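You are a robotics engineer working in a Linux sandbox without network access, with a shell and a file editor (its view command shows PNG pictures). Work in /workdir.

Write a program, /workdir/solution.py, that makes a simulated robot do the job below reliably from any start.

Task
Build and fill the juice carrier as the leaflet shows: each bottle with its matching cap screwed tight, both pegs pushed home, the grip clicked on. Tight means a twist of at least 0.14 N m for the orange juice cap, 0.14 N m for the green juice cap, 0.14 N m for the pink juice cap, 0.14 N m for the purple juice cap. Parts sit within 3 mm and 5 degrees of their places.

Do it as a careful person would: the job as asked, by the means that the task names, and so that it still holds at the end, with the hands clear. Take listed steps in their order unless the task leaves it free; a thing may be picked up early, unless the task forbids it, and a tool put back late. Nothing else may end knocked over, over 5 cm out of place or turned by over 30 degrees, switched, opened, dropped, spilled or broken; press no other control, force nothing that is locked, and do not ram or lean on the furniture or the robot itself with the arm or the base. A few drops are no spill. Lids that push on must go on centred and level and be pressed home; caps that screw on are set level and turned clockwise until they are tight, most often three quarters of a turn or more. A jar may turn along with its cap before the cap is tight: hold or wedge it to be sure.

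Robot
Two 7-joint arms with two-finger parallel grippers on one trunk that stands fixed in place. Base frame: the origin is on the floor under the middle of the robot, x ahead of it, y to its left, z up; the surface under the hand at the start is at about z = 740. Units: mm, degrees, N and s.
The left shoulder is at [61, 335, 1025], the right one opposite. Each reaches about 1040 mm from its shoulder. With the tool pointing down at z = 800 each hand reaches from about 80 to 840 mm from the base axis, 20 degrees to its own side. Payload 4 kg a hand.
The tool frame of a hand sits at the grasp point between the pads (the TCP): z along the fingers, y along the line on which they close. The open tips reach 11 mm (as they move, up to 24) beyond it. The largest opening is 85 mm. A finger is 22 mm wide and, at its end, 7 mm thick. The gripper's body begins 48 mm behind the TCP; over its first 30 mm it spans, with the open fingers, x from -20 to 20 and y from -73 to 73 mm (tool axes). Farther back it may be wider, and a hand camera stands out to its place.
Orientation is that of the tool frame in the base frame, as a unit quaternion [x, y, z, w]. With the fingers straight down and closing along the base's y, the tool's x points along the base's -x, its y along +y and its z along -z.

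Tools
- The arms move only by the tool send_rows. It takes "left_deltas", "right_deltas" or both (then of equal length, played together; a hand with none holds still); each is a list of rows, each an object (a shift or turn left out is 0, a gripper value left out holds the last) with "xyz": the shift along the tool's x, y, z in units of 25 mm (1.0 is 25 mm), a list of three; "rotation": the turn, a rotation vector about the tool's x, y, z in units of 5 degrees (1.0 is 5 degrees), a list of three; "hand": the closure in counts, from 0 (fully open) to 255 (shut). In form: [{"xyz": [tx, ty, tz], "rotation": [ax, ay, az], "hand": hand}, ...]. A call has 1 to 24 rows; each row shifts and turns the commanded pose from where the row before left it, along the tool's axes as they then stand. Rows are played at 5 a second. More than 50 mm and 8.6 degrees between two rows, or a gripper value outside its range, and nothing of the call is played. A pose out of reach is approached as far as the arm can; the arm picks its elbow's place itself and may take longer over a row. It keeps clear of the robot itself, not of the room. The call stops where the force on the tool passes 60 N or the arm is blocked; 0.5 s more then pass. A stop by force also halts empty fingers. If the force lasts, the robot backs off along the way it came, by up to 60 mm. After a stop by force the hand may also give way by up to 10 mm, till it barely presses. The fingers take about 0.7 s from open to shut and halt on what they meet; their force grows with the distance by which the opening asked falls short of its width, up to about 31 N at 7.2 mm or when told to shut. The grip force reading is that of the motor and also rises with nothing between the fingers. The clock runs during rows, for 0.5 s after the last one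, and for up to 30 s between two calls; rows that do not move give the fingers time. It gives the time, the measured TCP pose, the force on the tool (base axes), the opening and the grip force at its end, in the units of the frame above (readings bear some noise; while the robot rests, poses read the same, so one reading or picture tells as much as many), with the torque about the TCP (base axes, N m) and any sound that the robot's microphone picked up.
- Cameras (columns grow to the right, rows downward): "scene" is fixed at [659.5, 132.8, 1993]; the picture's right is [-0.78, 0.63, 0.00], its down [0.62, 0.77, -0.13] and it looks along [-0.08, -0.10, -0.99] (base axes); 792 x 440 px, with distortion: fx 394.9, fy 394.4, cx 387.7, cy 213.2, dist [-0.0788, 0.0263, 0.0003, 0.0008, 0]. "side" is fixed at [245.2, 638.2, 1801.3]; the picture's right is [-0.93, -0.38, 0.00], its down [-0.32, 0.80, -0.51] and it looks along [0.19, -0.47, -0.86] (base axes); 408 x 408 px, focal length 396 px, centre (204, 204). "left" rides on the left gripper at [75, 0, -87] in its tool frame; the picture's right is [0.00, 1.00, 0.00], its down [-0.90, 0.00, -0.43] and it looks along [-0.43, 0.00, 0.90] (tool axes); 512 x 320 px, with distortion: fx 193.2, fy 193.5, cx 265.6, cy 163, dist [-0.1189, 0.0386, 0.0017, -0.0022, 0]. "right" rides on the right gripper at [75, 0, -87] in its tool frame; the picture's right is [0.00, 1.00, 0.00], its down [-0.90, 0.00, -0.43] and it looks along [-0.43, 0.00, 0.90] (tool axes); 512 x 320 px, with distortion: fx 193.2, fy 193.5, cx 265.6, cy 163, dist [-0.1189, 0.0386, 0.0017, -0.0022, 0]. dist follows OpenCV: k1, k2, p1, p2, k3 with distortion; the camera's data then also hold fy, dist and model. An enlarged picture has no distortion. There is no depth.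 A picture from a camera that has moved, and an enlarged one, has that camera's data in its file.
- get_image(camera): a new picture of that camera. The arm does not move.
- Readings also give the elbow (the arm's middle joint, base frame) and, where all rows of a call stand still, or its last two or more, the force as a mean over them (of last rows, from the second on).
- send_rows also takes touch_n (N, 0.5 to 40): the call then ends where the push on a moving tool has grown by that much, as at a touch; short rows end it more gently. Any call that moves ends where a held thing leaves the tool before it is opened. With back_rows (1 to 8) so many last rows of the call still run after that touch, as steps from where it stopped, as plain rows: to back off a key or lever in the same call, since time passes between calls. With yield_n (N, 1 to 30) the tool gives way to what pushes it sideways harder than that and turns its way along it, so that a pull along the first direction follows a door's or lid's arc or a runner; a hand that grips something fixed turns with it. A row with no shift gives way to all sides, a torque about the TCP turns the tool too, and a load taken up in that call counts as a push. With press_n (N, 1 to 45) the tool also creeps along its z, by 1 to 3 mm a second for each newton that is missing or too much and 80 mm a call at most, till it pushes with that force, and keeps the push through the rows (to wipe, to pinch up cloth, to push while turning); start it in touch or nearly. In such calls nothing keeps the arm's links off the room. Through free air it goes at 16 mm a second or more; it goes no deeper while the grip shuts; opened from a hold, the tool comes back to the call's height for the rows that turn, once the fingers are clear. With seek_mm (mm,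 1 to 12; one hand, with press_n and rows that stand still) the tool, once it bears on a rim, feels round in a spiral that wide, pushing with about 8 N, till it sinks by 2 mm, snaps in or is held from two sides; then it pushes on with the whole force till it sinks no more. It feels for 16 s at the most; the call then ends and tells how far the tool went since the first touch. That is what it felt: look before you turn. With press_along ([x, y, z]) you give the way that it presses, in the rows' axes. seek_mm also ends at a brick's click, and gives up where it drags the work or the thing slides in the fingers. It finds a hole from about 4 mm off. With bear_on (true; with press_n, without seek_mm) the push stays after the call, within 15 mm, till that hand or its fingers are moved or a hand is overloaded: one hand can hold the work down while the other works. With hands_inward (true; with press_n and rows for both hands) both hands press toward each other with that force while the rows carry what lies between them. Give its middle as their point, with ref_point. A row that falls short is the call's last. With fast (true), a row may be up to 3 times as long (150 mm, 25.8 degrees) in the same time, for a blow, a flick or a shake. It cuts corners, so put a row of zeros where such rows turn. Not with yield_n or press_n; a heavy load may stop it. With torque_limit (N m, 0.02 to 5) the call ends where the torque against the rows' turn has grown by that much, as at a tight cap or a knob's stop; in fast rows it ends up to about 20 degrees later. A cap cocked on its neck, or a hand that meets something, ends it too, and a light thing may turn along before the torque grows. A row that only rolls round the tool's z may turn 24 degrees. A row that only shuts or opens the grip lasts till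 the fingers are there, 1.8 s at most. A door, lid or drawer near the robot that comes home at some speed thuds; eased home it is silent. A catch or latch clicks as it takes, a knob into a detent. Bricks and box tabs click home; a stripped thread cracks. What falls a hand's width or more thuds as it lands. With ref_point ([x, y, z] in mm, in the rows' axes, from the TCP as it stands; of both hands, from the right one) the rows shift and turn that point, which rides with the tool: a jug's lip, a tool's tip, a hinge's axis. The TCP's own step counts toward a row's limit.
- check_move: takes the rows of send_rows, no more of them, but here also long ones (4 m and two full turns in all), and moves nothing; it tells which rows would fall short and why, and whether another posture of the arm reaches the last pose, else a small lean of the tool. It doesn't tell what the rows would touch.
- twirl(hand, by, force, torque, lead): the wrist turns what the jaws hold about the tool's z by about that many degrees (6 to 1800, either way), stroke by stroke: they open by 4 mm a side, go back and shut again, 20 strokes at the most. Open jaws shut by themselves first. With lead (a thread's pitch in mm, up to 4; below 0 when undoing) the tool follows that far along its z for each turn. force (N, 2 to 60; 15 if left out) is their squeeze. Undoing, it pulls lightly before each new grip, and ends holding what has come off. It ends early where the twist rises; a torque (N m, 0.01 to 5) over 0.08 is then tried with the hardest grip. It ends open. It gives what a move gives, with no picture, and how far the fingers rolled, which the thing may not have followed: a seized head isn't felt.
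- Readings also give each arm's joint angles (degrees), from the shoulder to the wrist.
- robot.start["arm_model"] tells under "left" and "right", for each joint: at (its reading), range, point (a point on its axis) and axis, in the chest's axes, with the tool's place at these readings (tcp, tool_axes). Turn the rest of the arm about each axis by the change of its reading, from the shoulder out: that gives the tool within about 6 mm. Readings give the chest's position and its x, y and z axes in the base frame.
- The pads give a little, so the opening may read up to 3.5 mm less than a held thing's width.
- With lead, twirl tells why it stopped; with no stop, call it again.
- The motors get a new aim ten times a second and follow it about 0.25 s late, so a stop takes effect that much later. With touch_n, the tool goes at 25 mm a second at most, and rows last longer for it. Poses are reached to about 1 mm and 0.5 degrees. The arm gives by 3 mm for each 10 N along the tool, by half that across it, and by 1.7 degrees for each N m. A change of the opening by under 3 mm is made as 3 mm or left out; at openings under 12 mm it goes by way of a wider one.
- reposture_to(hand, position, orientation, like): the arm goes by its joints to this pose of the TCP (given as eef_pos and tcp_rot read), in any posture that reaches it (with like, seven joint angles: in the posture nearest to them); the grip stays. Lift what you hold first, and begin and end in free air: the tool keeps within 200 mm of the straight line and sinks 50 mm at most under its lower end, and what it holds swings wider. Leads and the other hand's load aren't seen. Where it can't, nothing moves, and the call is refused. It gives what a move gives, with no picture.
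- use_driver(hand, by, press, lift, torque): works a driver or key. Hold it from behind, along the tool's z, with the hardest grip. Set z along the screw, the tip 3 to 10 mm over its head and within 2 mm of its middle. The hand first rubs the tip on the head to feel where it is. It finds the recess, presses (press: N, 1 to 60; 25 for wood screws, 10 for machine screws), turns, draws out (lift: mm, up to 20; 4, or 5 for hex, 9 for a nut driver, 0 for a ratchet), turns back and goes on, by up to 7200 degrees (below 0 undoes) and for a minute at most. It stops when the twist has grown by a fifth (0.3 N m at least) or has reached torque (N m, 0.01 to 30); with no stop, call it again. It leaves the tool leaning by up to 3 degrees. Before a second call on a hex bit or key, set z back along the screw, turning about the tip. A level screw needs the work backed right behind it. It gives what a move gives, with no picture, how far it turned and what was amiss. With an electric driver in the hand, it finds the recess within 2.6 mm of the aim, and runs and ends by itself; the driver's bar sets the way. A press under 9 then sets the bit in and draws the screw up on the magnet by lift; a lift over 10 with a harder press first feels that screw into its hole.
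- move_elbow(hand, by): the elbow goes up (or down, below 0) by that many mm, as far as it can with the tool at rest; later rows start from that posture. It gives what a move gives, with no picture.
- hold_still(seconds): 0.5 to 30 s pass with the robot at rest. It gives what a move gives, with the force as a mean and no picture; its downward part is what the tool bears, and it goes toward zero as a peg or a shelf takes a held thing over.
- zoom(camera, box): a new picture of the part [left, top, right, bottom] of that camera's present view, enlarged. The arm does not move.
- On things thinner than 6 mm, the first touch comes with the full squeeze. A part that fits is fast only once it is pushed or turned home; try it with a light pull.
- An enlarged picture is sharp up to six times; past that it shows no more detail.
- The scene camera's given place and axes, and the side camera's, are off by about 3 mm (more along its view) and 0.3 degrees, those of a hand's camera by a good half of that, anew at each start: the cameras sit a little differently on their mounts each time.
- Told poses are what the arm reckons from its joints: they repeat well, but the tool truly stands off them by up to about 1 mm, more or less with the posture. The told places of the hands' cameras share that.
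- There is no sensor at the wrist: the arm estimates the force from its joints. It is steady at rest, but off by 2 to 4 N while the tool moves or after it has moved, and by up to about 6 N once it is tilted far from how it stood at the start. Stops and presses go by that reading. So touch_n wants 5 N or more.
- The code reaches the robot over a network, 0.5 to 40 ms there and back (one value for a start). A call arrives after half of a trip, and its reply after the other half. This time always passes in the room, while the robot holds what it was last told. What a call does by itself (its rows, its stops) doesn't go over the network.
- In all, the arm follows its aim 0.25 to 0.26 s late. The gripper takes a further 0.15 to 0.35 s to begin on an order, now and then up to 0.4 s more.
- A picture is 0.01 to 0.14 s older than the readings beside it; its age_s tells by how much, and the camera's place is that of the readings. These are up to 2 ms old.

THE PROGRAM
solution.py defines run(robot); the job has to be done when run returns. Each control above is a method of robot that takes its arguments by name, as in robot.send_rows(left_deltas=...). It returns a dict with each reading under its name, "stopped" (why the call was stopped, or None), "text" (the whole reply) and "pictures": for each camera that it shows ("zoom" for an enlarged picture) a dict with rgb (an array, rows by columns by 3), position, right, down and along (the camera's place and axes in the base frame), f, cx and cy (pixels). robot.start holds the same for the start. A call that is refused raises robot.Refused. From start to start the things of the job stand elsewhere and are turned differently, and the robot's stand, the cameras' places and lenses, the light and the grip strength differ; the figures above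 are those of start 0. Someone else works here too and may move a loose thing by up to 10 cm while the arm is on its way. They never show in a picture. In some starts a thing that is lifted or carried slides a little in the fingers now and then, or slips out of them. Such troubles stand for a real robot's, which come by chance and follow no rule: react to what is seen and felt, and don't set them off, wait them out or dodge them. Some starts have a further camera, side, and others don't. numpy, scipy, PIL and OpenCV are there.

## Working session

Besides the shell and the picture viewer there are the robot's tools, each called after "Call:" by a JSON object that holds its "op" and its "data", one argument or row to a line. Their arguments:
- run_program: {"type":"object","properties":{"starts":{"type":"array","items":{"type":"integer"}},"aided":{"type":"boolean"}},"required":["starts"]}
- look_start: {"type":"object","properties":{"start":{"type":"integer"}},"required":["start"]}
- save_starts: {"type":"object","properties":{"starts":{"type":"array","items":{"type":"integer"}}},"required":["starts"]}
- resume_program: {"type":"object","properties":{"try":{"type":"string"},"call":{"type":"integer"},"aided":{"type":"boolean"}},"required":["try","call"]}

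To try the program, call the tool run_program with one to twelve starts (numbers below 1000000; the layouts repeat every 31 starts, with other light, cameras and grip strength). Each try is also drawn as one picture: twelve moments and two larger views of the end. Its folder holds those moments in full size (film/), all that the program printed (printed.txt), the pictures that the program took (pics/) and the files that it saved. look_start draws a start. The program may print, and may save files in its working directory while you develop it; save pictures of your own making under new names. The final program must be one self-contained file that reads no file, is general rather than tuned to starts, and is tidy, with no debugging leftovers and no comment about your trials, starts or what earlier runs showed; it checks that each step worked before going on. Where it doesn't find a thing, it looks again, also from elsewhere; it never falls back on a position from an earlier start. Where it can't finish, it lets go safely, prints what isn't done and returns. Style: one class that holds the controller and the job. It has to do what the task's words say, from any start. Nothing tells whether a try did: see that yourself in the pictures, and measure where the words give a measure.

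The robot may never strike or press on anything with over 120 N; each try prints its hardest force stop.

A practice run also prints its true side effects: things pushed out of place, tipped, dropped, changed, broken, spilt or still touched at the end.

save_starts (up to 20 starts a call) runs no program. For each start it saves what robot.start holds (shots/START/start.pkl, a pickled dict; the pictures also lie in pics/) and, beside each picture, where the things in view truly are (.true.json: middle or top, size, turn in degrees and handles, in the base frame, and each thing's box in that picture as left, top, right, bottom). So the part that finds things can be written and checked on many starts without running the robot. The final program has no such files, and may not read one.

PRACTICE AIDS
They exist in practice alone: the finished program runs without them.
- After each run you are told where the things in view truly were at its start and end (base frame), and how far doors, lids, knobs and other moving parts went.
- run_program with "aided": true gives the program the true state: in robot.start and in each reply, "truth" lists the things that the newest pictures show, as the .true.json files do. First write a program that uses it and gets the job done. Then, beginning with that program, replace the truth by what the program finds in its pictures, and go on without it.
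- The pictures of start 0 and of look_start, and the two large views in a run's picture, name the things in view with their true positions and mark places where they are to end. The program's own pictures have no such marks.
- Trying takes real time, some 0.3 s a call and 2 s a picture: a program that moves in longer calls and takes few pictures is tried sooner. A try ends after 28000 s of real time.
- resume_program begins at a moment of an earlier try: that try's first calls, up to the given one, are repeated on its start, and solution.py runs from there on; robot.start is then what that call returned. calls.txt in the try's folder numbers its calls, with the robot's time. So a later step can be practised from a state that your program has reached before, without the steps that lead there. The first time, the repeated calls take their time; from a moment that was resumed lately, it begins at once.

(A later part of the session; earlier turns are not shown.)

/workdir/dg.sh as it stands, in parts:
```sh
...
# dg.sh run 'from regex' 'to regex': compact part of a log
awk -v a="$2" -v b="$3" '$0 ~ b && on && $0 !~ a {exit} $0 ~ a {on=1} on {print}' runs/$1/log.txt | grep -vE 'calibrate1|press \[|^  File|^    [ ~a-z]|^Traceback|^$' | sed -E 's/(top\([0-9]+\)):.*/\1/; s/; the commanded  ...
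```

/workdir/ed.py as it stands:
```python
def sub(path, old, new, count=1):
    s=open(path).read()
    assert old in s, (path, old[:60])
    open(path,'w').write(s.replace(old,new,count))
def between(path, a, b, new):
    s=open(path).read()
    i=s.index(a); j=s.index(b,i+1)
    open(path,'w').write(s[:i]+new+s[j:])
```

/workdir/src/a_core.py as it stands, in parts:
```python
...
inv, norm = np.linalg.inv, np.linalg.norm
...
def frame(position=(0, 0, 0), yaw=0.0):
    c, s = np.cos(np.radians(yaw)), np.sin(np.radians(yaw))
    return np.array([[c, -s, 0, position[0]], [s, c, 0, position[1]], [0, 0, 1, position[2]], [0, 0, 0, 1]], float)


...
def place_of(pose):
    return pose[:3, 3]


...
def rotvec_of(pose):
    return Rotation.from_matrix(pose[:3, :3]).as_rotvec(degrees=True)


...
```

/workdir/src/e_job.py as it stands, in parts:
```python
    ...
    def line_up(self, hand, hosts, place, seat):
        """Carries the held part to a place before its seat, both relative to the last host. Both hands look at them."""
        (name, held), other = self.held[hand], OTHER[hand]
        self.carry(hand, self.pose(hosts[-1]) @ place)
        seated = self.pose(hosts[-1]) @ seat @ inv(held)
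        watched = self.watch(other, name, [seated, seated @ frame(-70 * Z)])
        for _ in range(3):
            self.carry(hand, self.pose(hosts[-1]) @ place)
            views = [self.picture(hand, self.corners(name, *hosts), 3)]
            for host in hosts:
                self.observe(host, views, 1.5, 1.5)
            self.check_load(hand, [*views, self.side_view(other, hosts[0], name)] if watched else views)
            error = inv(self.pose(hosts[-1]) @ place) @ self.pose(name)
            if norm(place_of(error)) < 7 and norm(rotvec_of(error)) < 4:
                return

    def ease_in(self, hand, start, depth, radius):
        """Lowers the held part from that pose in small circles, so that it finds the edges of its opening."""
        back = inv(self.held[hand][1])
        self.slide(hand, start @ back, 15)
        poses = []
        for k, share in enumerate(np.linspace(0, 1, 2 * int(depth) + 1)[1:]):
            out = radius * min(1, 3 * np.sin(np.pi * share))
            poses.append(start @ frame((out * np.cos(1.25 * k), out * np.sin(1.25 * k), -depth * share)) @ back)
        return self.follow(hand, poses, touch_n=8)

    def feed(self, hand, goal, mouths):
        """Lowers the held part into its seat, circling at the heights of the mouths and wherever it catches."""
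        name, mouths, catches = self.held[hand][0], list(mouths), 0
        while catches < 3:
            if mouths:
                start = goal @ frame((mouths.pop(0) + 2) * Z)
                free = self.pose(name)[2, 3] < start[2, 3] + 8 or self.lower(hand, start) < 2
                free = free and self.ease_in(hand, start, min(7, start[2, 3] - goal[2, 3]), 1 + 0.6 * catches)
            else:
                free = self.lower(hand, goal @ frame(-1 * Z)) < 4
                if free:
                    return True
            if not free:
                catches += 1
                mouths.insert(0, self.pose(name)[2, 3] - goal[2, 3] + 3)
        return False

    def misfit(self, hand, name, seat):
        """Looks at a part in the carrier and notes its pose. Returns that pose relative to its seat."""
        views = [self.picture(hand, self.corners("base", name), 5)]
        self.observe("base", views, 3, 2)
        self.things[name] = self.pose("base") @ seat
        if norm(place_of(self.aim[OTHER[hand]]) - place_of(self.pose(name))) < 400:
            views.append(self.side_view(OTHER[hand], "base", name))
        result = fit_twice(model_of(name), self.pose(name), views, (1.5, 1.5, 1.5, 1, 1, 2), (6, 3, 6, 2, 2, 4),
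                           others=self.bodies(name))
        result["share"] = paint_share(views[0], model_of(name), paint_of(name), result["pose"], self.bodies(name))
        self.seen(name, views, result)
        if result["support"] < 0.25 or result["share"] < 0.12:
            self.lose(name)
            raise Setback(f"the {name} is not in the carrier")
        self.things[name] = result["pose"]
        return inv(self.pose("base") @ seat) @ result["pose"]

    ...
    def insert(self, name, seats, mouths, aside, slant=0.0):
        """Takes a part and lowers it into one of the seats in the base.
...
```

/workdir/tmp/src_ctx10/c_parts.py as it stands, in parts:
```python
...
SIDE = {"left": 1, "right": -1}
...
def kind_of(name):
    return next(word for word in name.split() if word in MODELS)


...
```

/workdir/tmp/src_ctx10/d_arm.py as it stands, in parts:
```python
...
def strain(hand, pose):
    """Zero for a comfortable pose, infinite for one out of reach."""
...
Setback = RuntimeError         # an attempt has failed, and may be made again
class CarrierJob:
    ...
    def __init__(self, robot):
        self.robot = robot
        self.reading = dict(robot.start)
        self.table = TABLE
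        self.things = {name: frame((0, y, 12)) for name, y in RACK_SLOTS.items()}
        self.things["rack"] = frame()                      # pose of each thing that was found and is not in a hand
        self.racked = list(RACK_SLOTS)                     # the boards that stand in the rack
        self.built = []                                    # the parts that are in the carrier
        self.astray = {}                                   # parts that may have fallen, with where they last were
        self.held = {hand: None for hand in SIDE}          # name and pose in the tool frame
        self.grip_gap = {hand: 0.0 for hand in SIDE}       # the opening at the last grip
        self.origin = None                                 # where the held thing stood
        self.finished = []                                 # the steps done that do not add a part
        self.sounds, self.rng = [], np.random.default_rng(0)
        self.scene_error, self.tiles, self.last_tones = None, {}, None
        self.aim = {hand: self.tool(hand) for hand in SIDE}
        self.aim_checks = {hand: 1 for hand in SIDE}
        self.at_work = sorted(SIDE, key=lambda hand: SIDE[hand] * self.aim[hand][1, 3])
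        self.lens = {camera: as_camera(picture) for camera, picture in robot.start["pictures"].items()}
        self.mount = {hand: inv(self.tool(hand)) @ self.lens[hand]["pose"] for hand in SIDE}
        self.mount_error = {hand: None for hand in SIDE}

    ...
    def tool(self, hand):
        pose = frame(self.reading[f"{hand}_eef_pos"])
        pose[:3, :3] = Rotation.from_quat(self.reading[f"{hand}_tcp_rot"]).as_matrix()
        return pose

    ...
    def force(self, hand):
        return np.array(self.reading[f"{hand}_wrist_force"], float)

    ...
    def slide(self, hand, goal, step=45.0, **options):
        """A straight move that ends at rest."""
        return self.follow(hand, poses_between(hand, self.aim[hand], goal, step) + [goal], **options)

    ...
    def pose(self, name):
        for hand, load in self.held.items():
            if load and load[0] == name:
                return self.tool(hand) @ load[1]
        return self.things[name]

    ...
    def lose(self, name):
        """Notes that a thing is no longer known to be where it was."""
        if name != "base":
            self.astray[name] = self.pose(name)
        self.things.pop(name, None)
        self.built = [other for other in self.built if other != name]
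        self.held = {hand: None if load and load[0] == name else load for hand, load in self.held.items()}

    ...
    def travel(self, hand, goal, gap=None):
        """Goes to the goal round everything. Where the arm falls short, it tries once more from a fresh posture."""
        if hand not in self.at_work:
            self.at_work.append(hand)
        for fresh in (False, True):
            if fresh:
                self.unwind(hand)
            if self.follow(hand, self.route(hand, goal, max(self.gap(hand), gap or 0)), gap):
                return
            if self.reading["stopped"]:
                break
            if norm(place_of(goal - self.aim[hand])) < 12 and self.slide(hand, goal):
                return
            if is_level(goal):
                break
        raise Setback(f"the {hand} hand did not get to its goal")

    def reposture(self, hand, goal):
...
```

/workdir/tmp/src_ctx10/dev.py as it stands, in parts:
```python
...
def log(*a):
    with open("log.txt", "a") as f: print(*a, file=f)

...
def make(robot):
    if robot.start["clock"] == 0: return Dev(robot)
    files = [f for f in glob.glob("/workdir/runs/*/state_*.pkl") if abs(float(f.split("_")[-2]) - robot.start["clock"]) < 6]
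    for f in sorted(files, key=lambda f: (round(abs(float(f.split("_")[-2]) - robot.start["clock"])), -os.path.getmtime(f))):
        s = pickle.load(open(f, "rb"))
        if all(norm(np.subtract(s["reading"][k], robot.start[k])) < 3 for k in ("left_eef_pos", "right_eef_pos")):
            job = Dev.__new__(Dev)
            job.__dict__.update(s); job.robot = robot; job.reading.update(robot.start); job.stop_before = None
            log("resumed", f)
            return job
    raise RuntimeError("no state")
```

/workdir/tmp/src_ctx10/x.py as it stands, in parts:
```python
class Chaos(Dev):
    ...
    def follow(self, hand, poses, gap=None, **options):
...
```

```bash
cd /workdir && cat > tmp/e1.py <<'E'
import sys,re; sys.path.insert(0,'/workdir')
from ed import *
J='/workdir/src/e_job.py'; D='/workdir/src/d_arm.py'
sub(J,'''        if result["support"] < 0.25 or result["share"] < 0.12:
            self.lose(name)
            raise Setback(f"the {name} is not in the carrier")''','''        if result["weakest"] < 0.38 or result["share"] < 0.12:
            self.lose(name)
            raise Setback(f"the {name} is not in its seat")''')
sub(J,'''            if norm(place_of(error)) < 7 and norm(rotvec_of(error)) < 4:
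                return
''','''            if norm(rotvec_of(error)) > 15:
                raise Setback(f"the {name} has turned in the fingers")
            if norm(place_of(error)) < 7 and norm(rotvec_of(error)) < 4:
                return
''')
between(J,'    def ease_in(','    def feed(','''    def ease_in(self, hand, start, depth, radius):
        """Lowers the held part from that pose in small loops, so that it finds the edges of its opening.

        A slat's loops are longer than wide, as its ends are hard to see. Returns whether the part sank freely.
        """
        name, back = self.held[hand][0], inv(self.held[hand][1])
        radii = np.array([radius + (kind_of(name) == "slat"), radius])
        self.slide(hand, start @ back, 15)
        poses = []
        for k, share in enumerate(np.linspace(0, 1, 3 * int(depth) + 1)[1:]):
            x, y = radii * (np.cos(1.25 * k), np.sin(1.25 * k)) * min(1, 3 * np.sin(np.pi * share))
            poses.append(start @ frame((x, y, -depth * share)) @ back)
        return self.follow(hand, poses, touch_n=8) and (self.tool(hand) - self.aim[hand])[2, 3] < 1.7

''')
sub(D,'''        self.finished = []                                 # the steps done that do not add a part
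''','''        self.finished = []                                 # the steps done that do not add a part
        self.missed = {hand: [] for hand in SIDE}          # the poses that an arm did not get to
''')
sub(D,'''        raise Setback(f"the {hand} hand did not get to its goal")
''','''        self.missed[hand].append(goal)
        raise Setback(f"the {hand} hand did not get to its goal")

    def effort(self, hand, tool):
        """The strain of a pose, and more for each time that the arm did not get to one like it."""
        return strain(hand, tool) + 12 * sum(
            norm(place_of(pose - tool)) < 130 and norm(rotvec_of(inv(pose) @ tool)) < 25 for pose in self.missed[hand])
''')
E
python3 tmp/e1.py; grep -n "strain(" src/d_arm.py src/e_job.py; sed -n 150,255p src/b_find.py; cat src/x.py
```

```text
src/d_arm.py:42:def strain(hand, pose):
src/d_arm.py:318:            worst = min(30, max(strain(hand, pose) for pose in corners))
src/d_arm.py:352:        return strain(hand, tool) + 12 * sum(
src/d_arm.py:445:        costs = [strain(hand, tool) + 15 * (1 - worth(unit(eye - middle))) for tool, eye in zip(tools, eyes)]
src/e_job.py:9:            cost = strain(hand, tool)
src/e_job.py:12:                cost = hold["cost"] + max(cost, strain(hand, frame(25 * Z) @ tool), min(20, strain(hand, ready)) / 2)
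src/e_job.py:15:                options.append((cost + max(strain(hand, tool), strain(hand, frame(rise * Z) @ tool)), hand, hold, goal))
src/e_job.py:102:            options.append((lean / 10 + sum(strain(hand, frame(way) @ tool) for way in (30 * Z, shift)), hand, tool))
src/e_job.py:200:        costs = [strain(hand, place @ inv(held)) for place in places]
src/e_job.py:382:                cost = sum(strain(hand, tool @ frame(-back * Z)) for hand, tool in tools.items() for back in (0, 85))
src/e_job.py:489:                cost = sum(strain(hand, tool) + max(0, 10 - self.clearance(tool, 0, points))
src/e_job.py:649:        _, hand, tip = min(((strain(hand, self.pose(name) @ tip), hand, tip) for hand in SIDE for tip in tips),
    return cloud


def cloud_poses(model, cloud, grid):
    """Different poses in which the model fills the cloud's brightest part, the best first."""
    rng, count, step = np.random.default_rng(0), 240, grid[1, 0, 0, 0] - grid[0, 0, 0, 0]
    points = rng.permutation(model["skin"])[:160] - model["middle"]
    radius = norm(points, axis=1).max()
    bright = gaussian_filter(cloud.clip(0), 1.5).ravel() ** 4 + 1e-12
    places = grid.reshape(-1, 3)[rng.choice(cloud.size, count, p=bright / bright.sum())]
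    square = Rotation.create_group("O")[rng.integers(24, size=count)]
    turns = (Rotation.from_rotvec(np.outer(rng.uniform(0, 2 * np.pi, count), Z)) * square).as_matrix()
    for blur, stride in ((3, 0.5), (2, 0.3), (1.2, 0.15), (0.7, 0.06), (0.5, 0.03)):
        table = gaussian_filter(cloud, blur)
        for _ in range(5):
            scale = stride * np.r_[0, rng.uniform(0.1, 1, 15)][:, None]
            spins = rng.standard_normal((count, 16, 3)) * scale * rng.choice((0.1, 1), (count, 16, 3))
            tried = Rotation.from_rotvec(spins.reshape(-1, 3)).as_matrix().reshape(count, 16, 3, 3) @ turns[:, None]
            spots = places[:, None] + radius / 2 * scale * rng.standard_normal((count, 16, 3))
            index = (points @ tried.swapaxes(2, 3) + spots[:, :, None] - grid[0, 0, 0]) / step
            scores = map_coordinates(table, np.moveaxis(index, -1, 0), order=1, cval=-1).mean(2) - 0.002 * spots[..., 2]
            best = np.arange(count), scores.argmax(1)
            turns, places = tried[best], spots[best]
    poses, edges, outline = [], cKDTree(model["edges"][:, 0]), np.vstack([model["corners"], model["edges"][::5, 0]])
    for k in np.argsort(-scores[best]):
        pose = frame(places[k])
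        pose[:3, :3] = turns[k]
        pose = pose @ frame(-model["middle"])
        if all(edges.query(apply(inv(other) @ pose, outline))[0].max() > 2.6 for other in poses):
            poses.append(pose)
        if len(poses) == 14:
            break
    return poses


def can_lie(model, pose, others, table):
    """Whether a body at that pose touches the table or another body, and is sunk in neither."""
    points = apply(pose, model["skin"])
    depths = [points[:, 2] - table]
    for body, place in others:
        local = apply(inv(place), points)
        depths += [(local @ planes[:, :3].T + planes[:, 3]).max(1) for planes in body["planes"]]
    depths = np.min(depths, 0)
    return depths.min() < 6 and points[:, 2].min() > table - 4 and (depths < -2).mean() < 0.06


def locate(model, paint, views, spot, others, table):
    """Fits a body that lies in any way near the spot to pictures from several sides."""
    radius = norm(model["bounds"][1] - model["middle"])
    step = (radius + 50) / 36
    across, heights = step * np.arange(-36, 37), np.arange(table - 3 * step, table + radius + 140, step)
    grid = np.stack(np.meshgrid(spot[0] + across, spot[1] + across, heights, indexing="ij"), -1)
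    cloud = np.where(grid[..., 2] > table - step, colour_cloud(views, paint, grid, others, 0.65 * radius), -1)
    others = [(body, pose) for body, pose in others if norm(apply(pose, body["skin"]) - spot, axis=1).min() < 300]

    def refined(pose):
        for shift in (2.5, 1):
            result = fit(model, pose, views, [shift] * 3 + [min(8, 90 * shift / radius)] * 3,
                         pose @ frame(model["middle"]), others)
            pose = result["pose"]
        # Each picture is judged by itself, as the camera's place is only known to a millimetre.
        singles = [fit(model, pose, [view], (0.9, 0.9, 0.9, 0.1, 0.1, 0.1), others=others) for view in views]
        result["support"] = sum(single["support"] * single["count"] for single in singles) / max(1, result["count"])
        result["share"] = np.mean([paint_share(view, model, paint, pose, others) for view in views])
        result["merit"] = (result["support"] - 0.45) * result["share"] * result["count"]
        return result

    results = [refined(pose) for pose in cloud_poses(model, cloud, grid)]
    first = max(results, key=lambda result: result["merit"])["pose"]
    results += [refined(first @ about(model["middle"], turn(rotvec))) for rotvec in (90 * X, 180 * X, 270 * X, 180 * Z)]
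    return max((result for result in results if can_lie(model, result["pose"], others, table)),
               key=lambda result: result["merit"], default=None)


def at_rest(model, pose, table):
    """The pose laid flat on the table, if it is so but for the error of measuring."""
    normals = ConvexHull(apply(pose, model["corners"])).equations[:, :3]
    flat = about(apply(pose, model["middle"]), swing(normals[normals[:, 2].argmin()], -Z)) @ pose
    flat = frame((table - apply(flat, model["corners"])[:, 2].min()) * Z) @ flat
    return flat if norm(apply(flat - pose, model["corners"]), axis=1).max() < 3.5 else pose


def reads_upright(views, pose):
    """Whether the print on a green slat is the right way up: the gap between its words is then right of the middle."""
    sights = [unit(apply(inv(pose), place_of(view["pose"])))[1] for view in views]
    view, side = views[np.abs(sights).argmax()], np.sign(max(sights, key=abs))
    strips = [apply(pose, box(sign * side * np.arange(2.5, 8), (3 * side,), (14.5, 15.5))) for sign in (1, -1)]
    left, right = sample(view["tones"], project(view, strips))[..., 0].mean(1)
    return left > right


def rolled_right(model, views, pose, others):
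    """The pose of the grip, rolled about its length so that the U of its ends has one even tone in the pictures."""
    line = np.array([(0, y, z) for y, z in itertools.product(np.linspace(-6.8, 6.8, 9), np.linspace(2, 18, 9))
                     if abs(y) > 6 or z > 17])
    axes, options = pose @ frame(model["middle"]), []
    for roll in (0, 90, 180, 270):
        rolled, unevenness, support = moved(pose, axes, (0, 0, 0, roll, 0, 0)), 0.01, 0
        for view in views:
            result = fit(model, rolled, [view], (0.9, 0.9, 0.9, 2, 0.1, 0.1), axes, others)
            facing = unit(apply(inv(result["pose"]), place_of(view["pose"])))[0]
            uv = project(view, apply(result["pose"], line + np.sign(facing) * model["bounds"][1, 0] * X))
            unevenness += max(0, abs(facing) - 0.3) * sample(view["tones"], uv[None])[..., 0].std()
            support += result["support"]
        options.append((np.log(unevenness) - support, rolled))
    return min(options, key=rank)[1]


class Chaos(Dev):
    """Opens the fingers at a random point of a carry, to exercise the recovery."""
    odds = {"base": 0.3, "slat": 0.3, "divider": 0.5, "bottle": 0.3, "cap": 0.3, "handle": 0, "peg": 0.5, "grip": 0.7}

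    def __init__(self, robot):
        super().__init__(robot)
        self.dice = np.random.default_rng(int(abs(sum(robot.start["left_eef_pos"])) * 10) + SEED)
        self.doom = [n for n in KIT if self.dice.random() < self.odds.get(kind_of(n), 0)]
        self.left, self.given_up, self.fails = None, [], {}
        log("doomed", self.doom)

    def grip(self, hand, name, hold):
        far = norm(place_of(self.pose(name) - self.pose("base"))) if name != "base" else 60
        super().grip(hand, name, hold)
        self.left = 12 + far * self.dice.uniform(0, 1) ** 2.5 if name in self.doom and name in self.things else None

    def follow(self, hand, poses, gap=None, **options):
        if self.held[hand] and self.left is not None and not options:
            for k, (a, b) in enumerate(zip([self.aim[hand], *poses], poses)):
                self.left -= norm(place_of(a - b))
                if self.left <= 0:
                    name, self.left = self.held[hand][0], None
                    self.doom.remove(name)
                    if k > 20: super().follow(hand, poses[:k - 20]); poses, k = poses[k - 20:], 20
                    part = (poses + [poses[-1]] * 3)[:k + 3]
                    rows = rows_along(self.aim[hand], part)
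                    rows[k]["hand"] = closure(min(85, self.gap(hand) + 14))
                    self.call("send_rows", **{f"{hand}_deltas": rows})
                    self.reset_aim(hand)
                    log("   DROP", name, place_of(self.pose(name)).round(), "base", place_of(self.pose("base")).round())
                    if name == "handle":
                        self.call("send_rows", **{f"{hand}_deltas": [{"xyz": [0, 0, -1.2]}, {}]}); self.reset_aim(hand)
                    self.call("hold_still", seconds=0.5)
                    self.set_gap(hand, 0)
                    self.check_hold(hand)
                    return super().follow(hand, poses[k + 2:] or poses[-1:])
        return super().follow(hand, poses, gap, **options)

    def has_fallen(self, name):
        return name not in self.given_up and super().has_fallen(name)

    def attempt(self, title, action):
        ok = super().attempt(title, action)
        if not ok and title in KIT:
            self.fails[title] = self.fails.get(title, 0) + 1
            if self.fails[title] >= 4:
                log("!! GIVEN UP", title)
                self.given_up += [n for n in KIT if self.has_fallen(n)] + [title]
                self.finished += [title] + ([title.replace("bottle", "cap")] if "bottle" in title else [])
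                if title in ("handle", "grip"): self.finished += ["grip", "clicking the grip"]
                if title in ("handle", *PEGS): self.finished += [*PEGS, "pressing the pegs"]
        return ok

    def survey(self, wanted):
        for name in self.given_up: self.astray.pop(name, None)
        super().survey(wanted)

SEED = 1
LIGHT = {"slat": 0.1, "divider": 0.3, "bottle": 0.15, "cap": 0.2, "peg": 0.3, "grip": 1, "handle": 1}
PLANS = {17: LIGHT, 18: LIGHT}

def run(robot):
    Chaos.odds = PLANS.get(int(os.getcwd().split("start")[-1]), {})
    (Chaos if Chaos.odds else Dev)(robot).run()
```

```bash
cd /workdir && cat > tmp/e1.py <<'E'
import sys,re; sys.path.insert(0,'/workdir')
from ed import *
J='/workdir/src/e_job.py'; D='/workdir/src/d_arm.py'
sub(D,"costs = [strain(hand, tool) + 15","costs = [self.effort(hand, tool) + 15")
sub(J,"            cost = strain(hand, tool)\n","            cost = self.effort(hand, tool)\n")
sub(J,"                options.append((cost + max(strain(hand, tool), strain(hand, frame(rise * Z) @ tool)), hand, hold, goal))",
"""                placing = max(self.effort(hand, tool), strain(hand, frame(rise * Z) @ tool))
                options.append((cost + placing, hand, hold, goal))""")
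sub(J,"            options.append((lean / 10 + sum(strain(hand, frame(way) @ tool) for way in (30 * Z, shift)), hand, tool))",
"""            cost = lean / 10 + sum(self.effort(hand, frame(way) @ tool) for way in (30 * Z, shift))
            options.append((cost, hand, tool))""")
sub(J,"costs = [strain(hand, place @ inv(held))","costs = [self.effort(hand, place @ inv(held))")
sub(J,"                cost = sum(strain(hand, tool @ frame(-back * Z)) for hand, tool in tools.items() for back in (0, 85))",
"                cost = sum(self.effort(hand, tools[hand] @ frame(-back * Z)) for hand in SIDE for back in (0, 85))")
sub(J,"cost = sum(strain(hand, tool) + max(0, 10","cost = sum(self.effort(hand, tool) + max(0, 10")
sub(J,"min(((strain(hand, self.pose(name) @ tip)","min(((self.effort(hand, self.pose(name) @ tip)")
E
python3 tmp/e1.py; cat > src/z2.py <<'E'


FAULTS = {31016: {"plain slat 1": (2, 0), "plain slat 2": (-2, 0), "green slat 1": (3, 0), "green slat 2": (-3, 0)},
          7132: {"plain slat 1": (-2.5, 0), "plain slat 2": (5, 0), "green slat 1": (1.5, 1.2), "green slat 2": (-1.5, -1.5)},
          21713: {"plain slat 1": ("swing", 45, 6), "green slat 2": ("swing", 12, -6)},
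          12404: {"plain slat 1": ("leave", 45, 6), "green slat 2": ("swing", 24, 6)},
          9303: {"plain slat 2": ("leave", 45, -6), "green slat 1": ("leave", 18, 6)},
          15511: {"divider": ("swing", 35, 7)},
          18612: {"divider": (3, 0), "plain slat 1": (0, 2), "plain slat 2": (0, -2), "green slat 1": ("leave", 18, -6)}}

class Faulty(Probe):
    stop_before = "pink bottle"
    def rel(self, hand, label): pass
    def ease_in(self, hand, start, depth, radius):
        ok = super().ease_in(hand, start, depth, radius)
        log(f"   [{self.ncalls}] ease r{radius} {ok} short {(self.pose(self.held[hand][0]) - start)[2, 3] + depth:.1f}", self.force(hand))
        return ok
    def feed(self, hand, goal, mouths):
        name, held = self.held[hand]
        fault = FAULTS.get(int(os.getcwd().split("start")[-1]), {}).pop(name, None)
        if fault: log("   FAULT", name, fault)
        if fault and isinstance(fault[0], str):
            side = -np.sign(inv(held)[0, 3]) if name == "divider" else 1
            top = goal @ frame((side * fault[2], 0, mouths[0]))
            self.slide(hand, top @ frame(3 * Z) @ inv(held), 5)
            self.slide(hand, top @ frame(-fault[1] * Z) @ inv(held), 3, touch_n=30)
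            return fault[0] == "leave"
        if fault: self.held[hand] = name, held @ frame((*fault, 0))
        return super().feed(hand, goal, mouths)


def run(robot):
    Faulty(robot).run()
E
./final.sh && ./build.sh dev.py z.py z2.py
```

```text
ok 2161
ok 0.6
```

Call:
{"op": "run_program", "data": {
  "starts": [31016,7132,21713,12404,9303,15511,18612]
}}

```text
start 31016: the program ran to its end; ended at 578 s after 303 calls; force stops 0; side effects: none; picture: runs/047_start31016/film.png
truly, at the start (base frame, mm): carrier base middle [648.0, 142.0, 779.0], turned -26.0 degrees; plain slat middle [597.0, 334.0, 767.0], turned -77.0 degrees; green slat middle [563.0, 326.0, 767.0], turned -77.0 degrees; plain slat middle [665.0, 349.0, 767.0], turned -77.0 degrees; green slat middle [631.0, 342.0, 767.0], turned -77.0 degrees; cross divider middle [699.0, 357.0, 782.0], turned -77.0 degrees; handle board middle [738.0, 366.0, 844.0], turned -77.0 degrees; locking peg middle [749.0, 503.0, 748.0], turned -150.0 degrees; locking peg middle [631.0, 456.0, 748.0], turned -44.0 degrees; mango juice bottle middle [426.0, 198.0, 799.0], turned 79.0 degrees; lime juice bottle middle [751.0, -364.0, 799.0], turned 164.0 degrees; guava juice bottle middle [716.0, -60.0, 799.0], turned 91.0 degrees; grape juice bottle middle [620.0, -298.0, 799.0], turned -107.0 degrees; orange juice cap middle [535.0, -125.0, 747.0], turned -47.0 degrees; green juice cap middle [769.0, -173.0, 747.0], turned 172.0 degrees; pink juice cap middle [559.0, -193.0, 747.0], turned -70.0 degrees
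truly, at the end (base frame, mm): carrier base middle [440.0, 3.0, 779.0], turned 106.0 degrees; plain slat middle [500.0, 20.0, 767.0], turned -74.0 degrees; green slat middle [500.0, 20.0, 797.0], turned -74.0 degrees; plain slat middle [380.0, -15.0, 767.0], turned -74.0 degrees; green slat middle [380.0, -14.0, 797.0], turned -74.0 degrees; cross divider middle [440.0, 3.0, 782.0], turned 16.0 degrees; handle board middle [737.0, 366.0, 844.0], turned -77.0 degrees; locking peg middle [749.0, 503.0, 748.0], turned -150.0 degrees; locking peg middle [631.0, 456.0, 748.0], turned -44.0 degrees; mango juice bottle middle [426.0, 198.0, 799.0], turned 79.0 degrees; lime juice bottle middle [751.0, -364.0, 799.0], turned 164.0 degrees; guava juice bottle middle [716.0, -60.0, 799.0], turned 91.0 degrees; grape juice bottle middle [463.0, 42.0, 811.0], turned -74.0 degrees; orange juice cap middle [535.0, -125.0, 747.0], turned -47.0 degrees; green juice cap middle [769.0, -173.0, 747.0], turned 172.0 degrees; pink juice cap middle [559.0, -193.0, 747.0], turned -70.0 degrees

start 7132: the program ran to its end; ended at 716 s after 374 calls; force stops 0; side effects: none; picture: runs/047_start7132/film.png
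truly, at the start (base frame, mm): carrier base middle [709.0, 111.0, 779.0], turned -81.0 degrees; plain slat middle [560.0, 325.0, 767.0], turned -83.0 degrees; green slat middle [526.0, 321.0, 767.0], turned -83.0 degrees; plain slat middle [630.0, 333.0, 767.0], turned -83.0 degrees; green slat middle [595.0, 329.0, 767.0], turned -83.0 degrees; cross divider middle [665.0, 337.0, 782.0], turned -83.0 degrees; handle board middle [704.0, 342.0, 844.0], turned -83.0 degrees; locking peg middle [567.0, 226.0, 748.0], turned -170.0 degrees; locking peg middle [777.0, 473.0, 748.0], turned 18.0 degrees; mango juice bottle middle [704.0, -121.0, 799.0], turned 63.0 degrees; lime juice bottle middle [571.0, 70.0, 799.0], turned 169.0 degrees; guava juice bottle middle [636.0, -19.0, 799.0], turned 112.0 degrees; grape juice bottle middle [678.0, -371.0, 799.0], turned 155.0 degrees; orange juice cap middle [663.0, -219.0, 747.0], turned 41.0 degrees; green juice cap middle [587.0, -372.0, 747.0], turned -126.0 degrees; pink juice cap middle [392.0, -131.0, 747.0], turned -127.0 degrees
truly, at the end (base frame, mm): carrier base middle [401.0, 13.0, 779.0], turned -74.0 degrees; plain slat middle [341.0, -3.0, 767.0], turned -74.0 degrees; green slat middle [341.0, -4.0, 797.0], turned -74.0 degrees; plain slat middle [462.0, 30.0, 767.0], turned -74.0 degrees; green slat middle [462.0, 30.0, 797.0], turned -74.0 degrees; cross divider middle [401.0, 13.0, 782.0], turned 16.0 degrees; handle board middle [704.0, 342.0, 844.0], turned -83.0 degrees; locking peg middle [567.0, 226.0, 748.0], turned -170.0 degrees; locking peg middle [777.0, 473.0, 748.0], turned 18.0 degrees; mango juice bottle middle [704.0, -121.0, 799.0], turned 63.0 degrees; lime juice bottle middle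 [571.0, 70.0, 799.0], turned 169.0 degrees; guava juice bottle middle [636.0, -19.0, 799.0], turned 112.0 degrees; grape juice bottle middle [378.0, -25.0, 811.0], turned -164.0 degrees; orange juice cap middle [663.0, -219.0, 747.0], turned 41.0 degrees; green juice cap middle [587.0, -372.0, 747.0], turned -126.0 degrees; pink juice cap middle [392.0, -131.0, 747.0], turned -127.0 degrees
placing the base: the fingers missed the base
plain slat 2: the plain slat 2 has turned in the fingers
green slat 1: the green slat 1 has turned in the fingers

start 21713: the program ran to its end; ended at 616 s after 329 calls; force stops 0; side effects: none; picture: runs/047_start21713/film.png
truly, at the start (base frame, mm): carrier base middle [602.0, -43.0, 779.0], turned 94.0 degrees; plain slat middle [574.0, 195.0, 767.0], turned -98.0 degrees; green slat middle [539.0, 200.0, 767.0], turned -98.0 degrees; plain slat middle [643.0, 185.0, 767.0], turned -98.0 degrees; green slat middle [608.0, 190.0, 767.0], turned -98.0 degrees; cross divider middle [677.0, 180.0, 782.0], turned -98.0 degrees; handle board middle [717.0, 174.0, 844.0], turned -98.0 degrees; locking peg middle [513.0, 426.0, 748.0], turned -175.0 degrees; locking peg middle [797.0, 355.0, 748.0], turned 61.0 degrees; mango juice bottle middle [728.0, -170.0, 799.0], turned 66.0 degrees; lime juice bottle middle [632.0, -311.0, 799.0], turned 59.0 degrees; guava juice bottle middle [614.0, -207.0, 799.0], turned -61.0 degrees; grape juice bottle middle [430.0, -14.0, 799.0], turned 31.0 degrees; orange juice cap middle [699.0, -468.0, 747.0], turned 163.0 degrees; green juice cap middle [842.0, -491.0, 747.0], turned -66.0 degrees; pink juice cap middle [532.0, -170.0, 747.0], turned -170.0 degrees
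truly, at the end (base frame, mm): carrier base middle [431.0, -1.0, 779.0], turned 116.0 degrees; plain slat middle [374.0, -29.0, 767.0], turned -64.0 degrees; green slat middle [375.0, -29.0, 797.0], turned -64.0 degrees; plain slat middle [487.0, 27.0, 767.0], turned -64.0 degrees; green slat middle [486.0, 27.0, 797.0], turned -64.0 degrees; cross divider middle [430.0, -1.0, 782.0], turned -154.0 degrees; handle board middle [716.0, 174.0, 844.0], turned -98.0 degrees; locking peg middle [513.0, 426.0, 748.0], turned -175.0 degrees; locking peg middle [797.0, 355.0, 748.0], turned 61.0 degrees; mango juice bottle middle [728.0, -170.0, 799.0], turned 66.0 degrees; lime juice bottle middle [632.0, -311.0, 799.0], turned 59.0 degrees; guava juice bottle middle [614.0, -207.0, 799.0], turned -61.0 degrees; grape juice bottle middle [415.0, -44.0, 811.0], turned 116.0 degrees; orange juice cap middle [699.0, -468.0, 747.0], turned 163.0 degrees; green juice cap middle [842.0, -491.0, 747.0], turned -66.0 degrees; pink juice cap middle [532.0, -170.0, 747.0], turned -170.0 degrees
plain slat 1: the plain slat 1 has turned in the fingers

start 12404: the program ran to its end; ended at 833 s after 399 calls; force stops 0; side effects: none; picture: runs/047_start12404/film.png
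truly, at the start (base frame, mm): carrier base middle [621.0, 45.0, 779.0], turned -133.0 degrees; plain slat middle [512.0, 263.0, 767.0], turned -96.0 degrees; green slat middle [478.0, 267.0, 767.0], turned -96.0 degrees; plain slat middle [582.0, 256.0, 767.0], turned -96.0 degrees; green slat middle [547.0, 260.0, 767.0], turned -96.0 degrees; cross divider middle [617.0, 253.0, 782.0], turned -96.0 degrees; handle board middle [657.0, 248.0, 844.0], turned -96.0 degrees; locking peg middle [812.0, 329.0, 748.0], turned -2.0 degrees; locking peg middle [527.0, 434.0, 748.0], turned 2.0 degrees; mango juice bottle middle [591.0, -102.0, 799.0], turned -87.0 degrees; lime juice bottle middle [387.0, -142.0, 799.0], turned 122.0 degrees; guava juice bottle middle [783.0, 76.0, 799.0], turned 172.0 degrees; grape juice bottle middle [589.0, -396.0, 799.0], turned 117.0 degrees; orange juice cap middle [762.0, -395.0, 747.0], turned -52.0 degrees; green juice cap middle [663.0, -169.0, 747.0], turned 28.0 degrees; pink juice cap middle [555.0, -212.0, 747.0], turned 103.0 degrees
truly, at the end (base frame, mm): carrier base middle [438.0, 24.0, 779.0], turned -80.0 degrees; plain slat middle [377.0, 13.0, 767.0], turned -80.0 degrees; green slat middle [377.0, 13.0, 797.0], turned -80.0 degrees; plain slat middle [500.0, 35.0, 767.0], turned -80.0 degrees; green slat middle [499.0, 34.0, 797.0], turned -80.0 degrees; cross divider middle [437.0, 24.0, 782.0], turned 10.0 degrees; handle board middle [657.0, 248.0, 844.0], turned -96.0 degrees; locking peg middle [812.0, 329.0, 748.0], turned -2.0 degrees; locking peg middle [527.0, 434.0, 748.0], turned 2.0 degrees; mango juice bottle middle [591.0, -102.0, 799.0], turned -87.0 degrees; lime juice bottle middle [387.0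, -142.0, 799.0], turned 122.0 degrees; guava juice bottle middle [783.0, 76.0, 799.0], turned 172.0 degrees; grape juice bottle middle [411.0, -14.0, 811.0], turned -169.0 degrees; orange juice cap middle [762.0, -395.0, 747.0], turned -52.0 degrees; green juice cap middle [663.0, -169.0, 747.0], turned 28.0 degrees; pink juice cap middle [555.0, -212.0, 747.0], turned 103.0 degrees
plain slat 1: the plain slat 1 does not sit right
plain slat 1: the fingers met something beside the plain slat 1
plain slat 1: the plain slat 1 is nowhere to be seen
green slat 2: the green slat 2 has turned in the fingers

start 9303: the program ran to its end; ended at 759 s after 392 calls; force stops 0; side effects: none; picture: runs/047_start9303/film.png
truly, at the start (base frame, mm): carrier base middle [641.0, 122.0, 779.0], turned 173.0 degrees; plain slat middle [626.0, 298.0, 767.0], turned -82.0 degrees; green slat middle [591.0, 293.0, 767.0], turned -82.0 degrees; plain slat middle [695.0, 308.0, 767.0], turned -82.0 degrees; green slat middle [660.0, 303.0, 767.0], turned -82.0 degrees; cross divider middle [730.0, 313.0, 782.0], turned -82.0 degrees; handle board middle [769.0, 318.0, 844.0], turned -82.0 degrees; locking peg middle [539.0, 465.0, 748.0], turned 62.0 degrees; locking peg middle [616.0, 415.0, 748.0], turned -18.0 degrees; mango juice bottle middle [558.0, -50.0, 799.0], turned 87.0 degrees; lime juice bottle middle [778.0, 120.0, 799.0], turned -115.0 degrees; guava juice bottle middle [623.0, -233.0, 799.0], turned -162.0 degrees; grape juice bottle middle [555.0, -134.0, 799.0], turned 77.0 degrees; orange juice cap middle [736.0, -71.0, 747.0], turned -88.0 degrees; green juice cap middle [418.0, -36.0, 747.0], turned 56.0 degrees; pink juice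 cap middle [725.0, -280.0, 747.0], turned -73.0 degrees
truly, at the end (base frame, mm): carrier base middle [541.0, 18.0, 779.0], turned -73.0 degrees; plain slat middle [601.0, 36.0, 767.0], turned -73.0 degrees; green slat middle [604.0, 30.0, 815.0], turned -74.0 degrees; plain slat middle [482.0, 1.0, 767.0], turned -73.0 degrees; green slat middle [482.0, 0.0, 797.0], turned -73.0 degrees; cross divider middle [541.0, 18.0, 782.0], turned 17.0 degrees; handle board middle [769.0, 319.0, 844.0], turned -82.0 degrees; locking peg middle [539.0, 465.0, 748.0], turned 62.0 degrees; locking peg middle [616.0, 415.0, 748.0], turned -18.0 degrees; mango juice bottle middle [328.0, 151.0, 799.0], turned 90.0 degrees; lime juice bottle middle [778.0, 120.0, 799.0], turned -115.0 degrees; guava juice bottle middle [623.0, -233.0, 799.0], turned -162.0 degrees; grape juice bottle middle [564.0, 58.0, 811.0], turned 107.0 degrees; orange juice cap middle [736.0, -71.0, 747.0], turned -88.0 degrees; green juice cap middle [418.0, -36.0, 747.0], turned 56.0 degrees; pink juice cap middle [725.0, -280.0, 747.0], turned -73.0 degrees
plain slat 2: the plain slat 2 is not in its seat
plain slat 2: the plain slat 2 is nowhere to be seen

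start 15511: the program ran to its end; ended at 916 s after 456 calls; force stops 0; side effects: none; picture: runs/047_start15511/film.png
truly, at the start (base frame, mm): carrier base middle [697.0, 38.0, 779.0], turned -156.0 degrees; plain slat middle [671.0, 230.0, 767.0], turned -85.0 degrees; green slat middle [636.0, 227.0, 767.0], turned -85.0 degrees; plain slat middle [741.0, 236.0, 767.0], turned -85.0 degrees; green slat middle [706.0, 233.0, 767.0], turned -85.0 degrees; cross divider middle [776.0, 239.0, 782.0], turned -85.0 degrees; handle board middle [815.0, 242.0, 844.0], turned -85.0 degrees; locking peg middle [491.0, 160.0, 748.0], turned 175.0 degrees; locking peg middle [479.0, 326.0, 748.0], turned 49.0 degrees; mango juice bottle middle [554.0, 30.0, 799.0], turned -90.0 degrees; lime juice bottle middle [691.0, -400.0, 799.0], turned 67.0 degrees; guava juice bottle middle [788.0, -115.0, 799.0], turned -52.0 degrees; grape juice bottle middle [499.0, -85.0, 799.0], turned -18.0 degrees; orange juice cap middle [582.0, -150.0, 747.0], turned 60.0 degrees; green juice cap middle [577.0, -293.0, 747.0], turned 57.0 degrees; pink juice cap middle [685.0, -182.0, 747.0], turned 142.0 degrees
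truly, at the end (base frame, mm): carrier base middle [406.0, 41.0, 779.0], turned -73.0 degrees; plain slat middle [346.0, 24.0, 767.0], turned -73.0 degrees; green slat middle [346.0, 24.0, 797.0], turned -73.0 degrees; plain slat middle [466.0, 60.0, 767.0], turned -73.0 degrees; green slat middle [466.0, 59.0, 797.0], turned -73.0 degrees; cross divider middle [406.0, 42.0, 782.0], turned 17.0 degrees; handle board middle [815.0, 242.0, 844.0], turned -85.0 degrees; locking peg middle [491.0, 160.0, 748.0], turned 175.0 degrees; locking peg middle [479.0, 326.0, 748.0], turned 49.0 degrees; mango juice bottle middle [528.0, 250.0, 799.0], turned -59.0 degrees; lime juice bottle middle [691.0, -400.0, 799.0], turned 67.0 degrees; guava juice bottle middle [788.0, -115.0, 799.0], turned -52.0 degrees; grape juice bottle middle [383.0, 3.0, 811.0], turned -74.0 degrees; orange juice cap middle [582.0, -150.0, 747.0], turned 60.0 degrees; green juice cap middle [577.0, -293.0, 747.0], turned 57.0 degrees; pink juice cap middle [685.0, -182.0, 747.0], turned 142.0 degrees
plain slat 1: the plain slat 1 does not go in
divider: the divider has turned in the fingers
purple bottle: the purple bottle does not go in

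start 18612: the program ran to its end; ended at 630 s after 314 calls; force stops 0; side effects: none; picture: runs/047_start18612/film.png
truly, at the start (base frame, mm): carrier base middle [534.0, 6.0, 779.0], turned 103.0 degrees; plain slat middle [614.0, 188.0, 767.0], turned -90.0 degrees; green slat middle [579.0, 188.0, 767.0], turned -90.0 degrees; plain slat middle [684.0, 188.0, 767.0], turned -90.0 degrees; green slat middle [649.0, 188.0, 767.0], turned -90.0 degrees; cross divider middle [719.0, 187.0, 782.0], turned -90.0 degrees; handle board middle [759.0, 187.0, 844.0], turned -90.0 degrees; locking peg middle [771.0, 295.0, 748.0], turned -125.0 degrees; locking peg middle [472.0, 145.0, 748.0], turned 134.0 degrees; mango juice bottle middle [760.0, -433.0, 799.0], turned 98.0 degrees; lime juice bottle middle [522.0, -137.0, 799.0], turned -19.0 degrees; guava juice bottle middle [619.0, -512.0, 799.0], turned 55.0 degrees; grape juice bottle middle [641.0, -142.0, 799.0], turned -167.0 degrees; orange juice cap middle [414.0, -309.0, 747.0], turned -173.0 degrees; green juice cap middle [656.0, -279.0, 747.0], turned 76.0 degrees; pink juice cap middle [576.0, -261.0, 747.0], turned 146.0 degrees
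truly, at the end (base frame, mm): carrier base middle [437.0, -1.0, 779.0], turned 106.0 degrees; plain slat middle [377.0, -18.0, 767.0], turned -74.0 degrees; green slat middle [374.0, -15.0, 816.0], turned -72.0 degrees; plain slat middle [498.0, 16.0, 767.0], turned -74.0 degrees; green slat middle [498.0, 16.0, 797.0], turned -74.0 degrees; cross divider middle [438.0, -1.0, 782.0], turned 16.0 degrees; handle board middle [757.0, 188.0, 844.0], turned -90.0 degrees; locking peg middle [771.0, 295.0, 748.0], turned -125.0 degrees; locking peg middle [472.0, 145.0, 748.0], turned 134.0 degrees; mango juice bottle middle [760.0, -433.0, 799.0], turned 98.0 degrees; lime juice bottle middle [522.0, -137.0, 799.0], turned -19.0 degrees; guava juice bottle middle [619.0, -512.0, 799.0], turned 55.0 degrees; grape juice bottle middle [414.0, -40.0, 811.0], turned -77.0 degrees; orange juice cap middle [414.0, -309.0, 747.0], turned -173.0 degrees; green juice cap middle [656.0, -279.0, 747.0], turned 76.0 degrees; pink juice cap middle [576.0, -261.0, 747.0], turned 146.0 degrees
divider: the divider does not go in
```

```bash
cd /workdir && grep -E "^==|!!|FAULT|ease|lower short|check_load|misfit. (plain|green|div|purple)|TOUCH" runs/047_start15511/log.txt | sed -e 's/the commanded pose.*//' | cut -c1-150 | head -120
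```

```text
== placing the base call 0 clock 0.0 real 0 cpu 1
  f004 check_load1 orange bottle: sup 0.81/149 col -1.00 at [530.6 249.8 765.6] 29.8 d [ 0.1 -0.5 -0.2] [ 0.2  0.2 -0.1]
   [22] lower short 1.8 [0.1 0.4 0.6]
  f007 check_load1 base: sup 0.84/579 col -1.00 at [401.8  40.6 764.8] 105.5 d [-0.1 -0.7  0.4] [-0.5 -0.  -0.2]
   [41] lower short 1.3 [ 0.2 -0.4 -0.7]
== plain slat 1 call 59 clock 118.9 real 83 cpu 10
  f024 check_load2 plain slat 1: sup 0.83/298 col -1.00 at [318.2  16.3 828.9] -74.8 d [ 1.2 -0.3 -0.8] [-0.3  0.4 -0.1]
   [82] ease r1.0 False short 2.6 [-0.1 -0.6 -1.2]
   [84] ease r1.6 False short 2.6 [ 1.1  0.9 -0.6]
   [86] ease r2.2 False short 2.1 [ 1.4 -0.1 -0.4]
  f027 check_load2 plain slat 1: sup 0.84/292 col -1.00 at [317.1  17.2 828.6] -74.8 d [ 0.1  0.3 -0. ] [-0.1 -0.1  0. ]
   [94] lower short 2.7 [ 1.1  1.7 -0.9]
   [96] ease r1.6 False short 3.1 [ 1.2  0.3 -1.8]
   [98] ease r2.2 False short 2.6 [ 1.4 -0.4 -2.2]
  f030 check_load2 plain slat 1: sup 0.85/292 col -1.00 at [315.9  18.7 828.7] -74.7 d [ 0.  -0.   0.4] [-0.  -0.  -0.1]
   [106] lower short 2.8 [ 1.1  0.4 -1.2]
   [108] ease r1.6 False short 3.6 [ 2.4  0.4 -1.8]
   [110] ease r2.2 False short 3.8 [ 1.7 -0.1 -0.8]
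!! plain slat 1 RuntimeError('the plain slat 1 does not go in')
== drawing back call 111 clock 210.2 real 164 cpu 15
  f032 check_load1 plain slat 1: sup 0.81/94 col -1.00 at [553.9 449.4 766.4] -0.0 d [-0.  -0.   0.3] [-0.  -0.1  0. ]
   [124] stopped in row 6 (left hand): TOUCH; 
   [124] lower short 6.4 [0.9 0.1 0.6]
== plain slat 1 call 126 clock 242.6 real 194 cpu 17
  f038 check_load2 plain slat 1: sup 0.89/295 col -1.00 at [315.3  17.3 826.1] -74.6 d [ 0.4 -0.2 -0.7] [-0.1 -0.1 -0.1]
   [152] ease r1.0 True short 0.9 [ 1.4  1.  -0.7]
   [153] lower short 1.6 [-0.2 -0.4  1.8]
  f041 misfit2 plain slat 1: sup 0.95/189 col 1.00 at [339.9  24.5 752.1] -74.6 d [ 0.4  0.8 -0. ] [-0.2  0.2 -0. ]
== plain slat 2 call 157 clock 312.8 real 257 cpu 30
  f046 check_load2 plain slat 2: sup 0.85/281 col -1.00 at [483.4  64.  827.1] -74.8 d [ 0.4 -0.  -0.5] [-0.  -0.1 -0. ]
   [180] ease r1.0 True short 0.3 [ 1.  -1.  -0.7]
   [181] lower short 1.8 [0.8 0.9 2.6]
  f049 misfit2 plain slat 2: sup 0.97/186 col 0.99 at [459.3  58.7 751.8] -74.3 d [0.2 0.1 0.2] [0.1 0.1 0.1]
== green slat 1 call 185 clock 367.5 real 294 cpu 33
  f054 check_load2 green slat 1: sup 0.85/291 col -1.00 at [315.3  17.9 825.8] -74.6 d [ 0.7  0.  -0.4] [-0.2 -0.2 -0.1]
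   [208] ease r1.0 True short 0.8 [ 2.6  0.3 -1.5]
   [209] lower short 1.7 [ 1.4 -0.8  2. ]
  f057 misfit2 green slat 1: sup 0.99/283 col 0.79 at [340.2  24.8 782.6] -74.0 d [0.5 0.7 0.6] [-0.4  0.   0.1]
== green slat 2 call 213 clock 422.3 real 334 cpu 37
  f062 check_load2 green slat 2: sup 0.72/294 col -1.00 at [483.1  65.3 828.4] -74.3 d [ 0.4 -0.  -0.5] [ 0.   0.  -0.1]
   [236] ease r1.0 False short 2.4 [ 1.3  0.7 -1.5]
   [238] ease r1.6 False short 3.1 [2.5 0.7 0.7]
   [240] ease r2.2 False short 3.1 [ 1.6 -0.2 -0.9]
  f065 check_load2 green slat 2: sup 0.72/299 col -1.00 at [482.5  65.4 829.1] -74.4 d [0.1 0.2 0.2] [ 0.  -0.1  0.2]
   [248] lower short 3.1 [ 1.9  0.1 -0.4]
   [250] ease r1.6 False short 3.6 [ 2.   0.7 -0.2]
   [252] ease r2.2 True short 0.5 [ 1.9  0.2 -1.2]
   [253] lower short 1.8 [ 2.3 -0.4  2.6]
  f068 misfit2 green slat 2: sup 0.82/255 col 0.93 at [460.   58.5 781.4] -74.3 d [0.1 0.2 0.1] [0.2 0.3 0.2]
== divider call 257 clock 504.2 real 397 cpu 40
  f074 check_load2 divider: sup 0.72/344 col -1.00 at [368.2 131.7 813.1] 15.5 d [-0.   0.1  0.8] [-0.2 -7.1 -0.1]
  f077 check_load2 divider: sup 0.72/346 col -1.00 at [374.6 132.8 819.8] 15.5 d [ 0.7 -0.4 -0.5] [ 0.1 -0.5 -0. ]
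   FAULT divider ('swing', 35, 7)
  f080 check_load2 divider: sup 0.83/239 col -1.00 at [387.9 136.7 837.5] 15.5 d [-2.1  0.1  0. ] [ 0.1 19.8  0.1]
!! divider RuntimeError('the divider has turned in the fingers')
== drawing back call 296 clock 583.3 real 457 cpu 45
  f082 check_load1 divider: sup 0.92/116 col -1.00 at [554.9 449.5 764.6] 0.0 d [0.  0.  0.8] [ 0.  -0.2  0. ]
   [312] lower short 1.4 [1.6 0.  2.1]
== divider call 314 clock 618.0 real 490 cpu 47
  f088 check_load2 divider: sup 0.76/395 col -1.00 at [380.6 134.8 820.7] 15.7 d [-0.1  0.  -0.1] [-0.1 -0.   0.1]
   [341] ease r1.0 True short 0.2 [ 2.2  0.5 -1.2]
   [342] lower short 0.9 [1.3 0.3 0.4]
   [344] ease r1.0 True short 1.7 [ 2.2 -0.1 -1.1]
   [345] lower short 1.4 [ 2.5 -0.6 -0.4]
  f091 misfit2 divider: sup 0.73/315 col 1.00 at [405.8  44.3 752.1] 15.7 d [-0.3  0.4 -0. ] [ 0.2  0.  -0.1]
== purple bottle call 349 clock 698.3 real 555 cpu 60
  f096 check_load2 purple bottle: sup 0.63/339 col -1.00 at [384.2   8.8 828.5] 106.0 d [0.1 0.1 0.9] [ 0.  -1.  -0.2]
   [372] ease r1.0 True short 1.4 [ 1.2  0.5 -2.9]
   [373] lower short 2.2 [ 1.4 -0.7 -2.9]
   [375] ease r1.6 False short 2.3 [ 0.9 -0.4 -3.1]
   [377] ease r2.2 False short 2.5 [ 1.3 -0.1 -3.6]
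  f099 check_load2 purple bottle: sup 0.63/339 col -1.00 at [384.3   7.3 829.7] 106.1 d [-0.   0.3 -0. ] [-0.1 -0.4 -0.2]
   [385] lower short 1.8 [ 0.2  0.3 -2.5]
   [387] ease r1.0 False short 2.4 [ 1.3 -0.2 -4.9]
   [389] ease r1.6 False short 2.0 [ 1.2  0.4 -3.8]
   [391] ease r2.2 False short 2.4 [ 1.2  0.5 -4. ]
  f102 check_load2 purple bottle: sup 0.64/339 col -1.00 at [386.4   5.6 829.6] 106.8 d [ 0.2 -0.2  0.2] [ 0.2  0.  -0.2]
   [399] lower short 2.4 [ 1.6  0.6 -4.2]
   [401] ease r1.6 False short 2.6 [ 0.5  0.9 -3.5]
   [403] ease r2.2 False short 2.1 [-0.1  0.1 -3.6]
!! purple bottle RuntimeError('the purple bottle does not go in')
== drawing back call 404 clock 807.4 real 644 cpu 64
  f104 check_load1 purple bottle: sup 0.43/145 col -1.00 at [553.9 449.5 764.5] 120.4 d [-0.   0.  -0.1] [-0.1  0.  -0. ]
   [419] stopped in row 6 (left hand): TOUCH; 
   [419] lower short 2.6 [ 0.6 -0.9 -4.2]
== purple bottle call 421 clock 840.6 real 672 cpu 66
  f110 check_load2 purple bottle: sup 0.67/337 col -1.00 at [384.8   4.4 828.2] 106.2 d [-0.   0.3 -1. ] [-0.1 -0.1  0.1]
   [447] ease r1.0 True short 0.2 [ 0.1 -0.3 -2.9]
   [448] lower short 0.3 [ 1.2  0.  -4. ]
   [450] ease r1.0 True short 1.2 [ 1.7  0.4 -3.6]
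   [451] lower short 2.0 [ 1.4  0.4 -0.4]
  f113 misfit2 purple bottle: sup 0.73/248 col 0.46 at [384.8   1.8 753. ] 106.2 d [ 0.8 -0.5  1.1] [ 0.   0.4 -0.5]
== pink bottle call 456 clock 915.5 real 732 cpu 78
```

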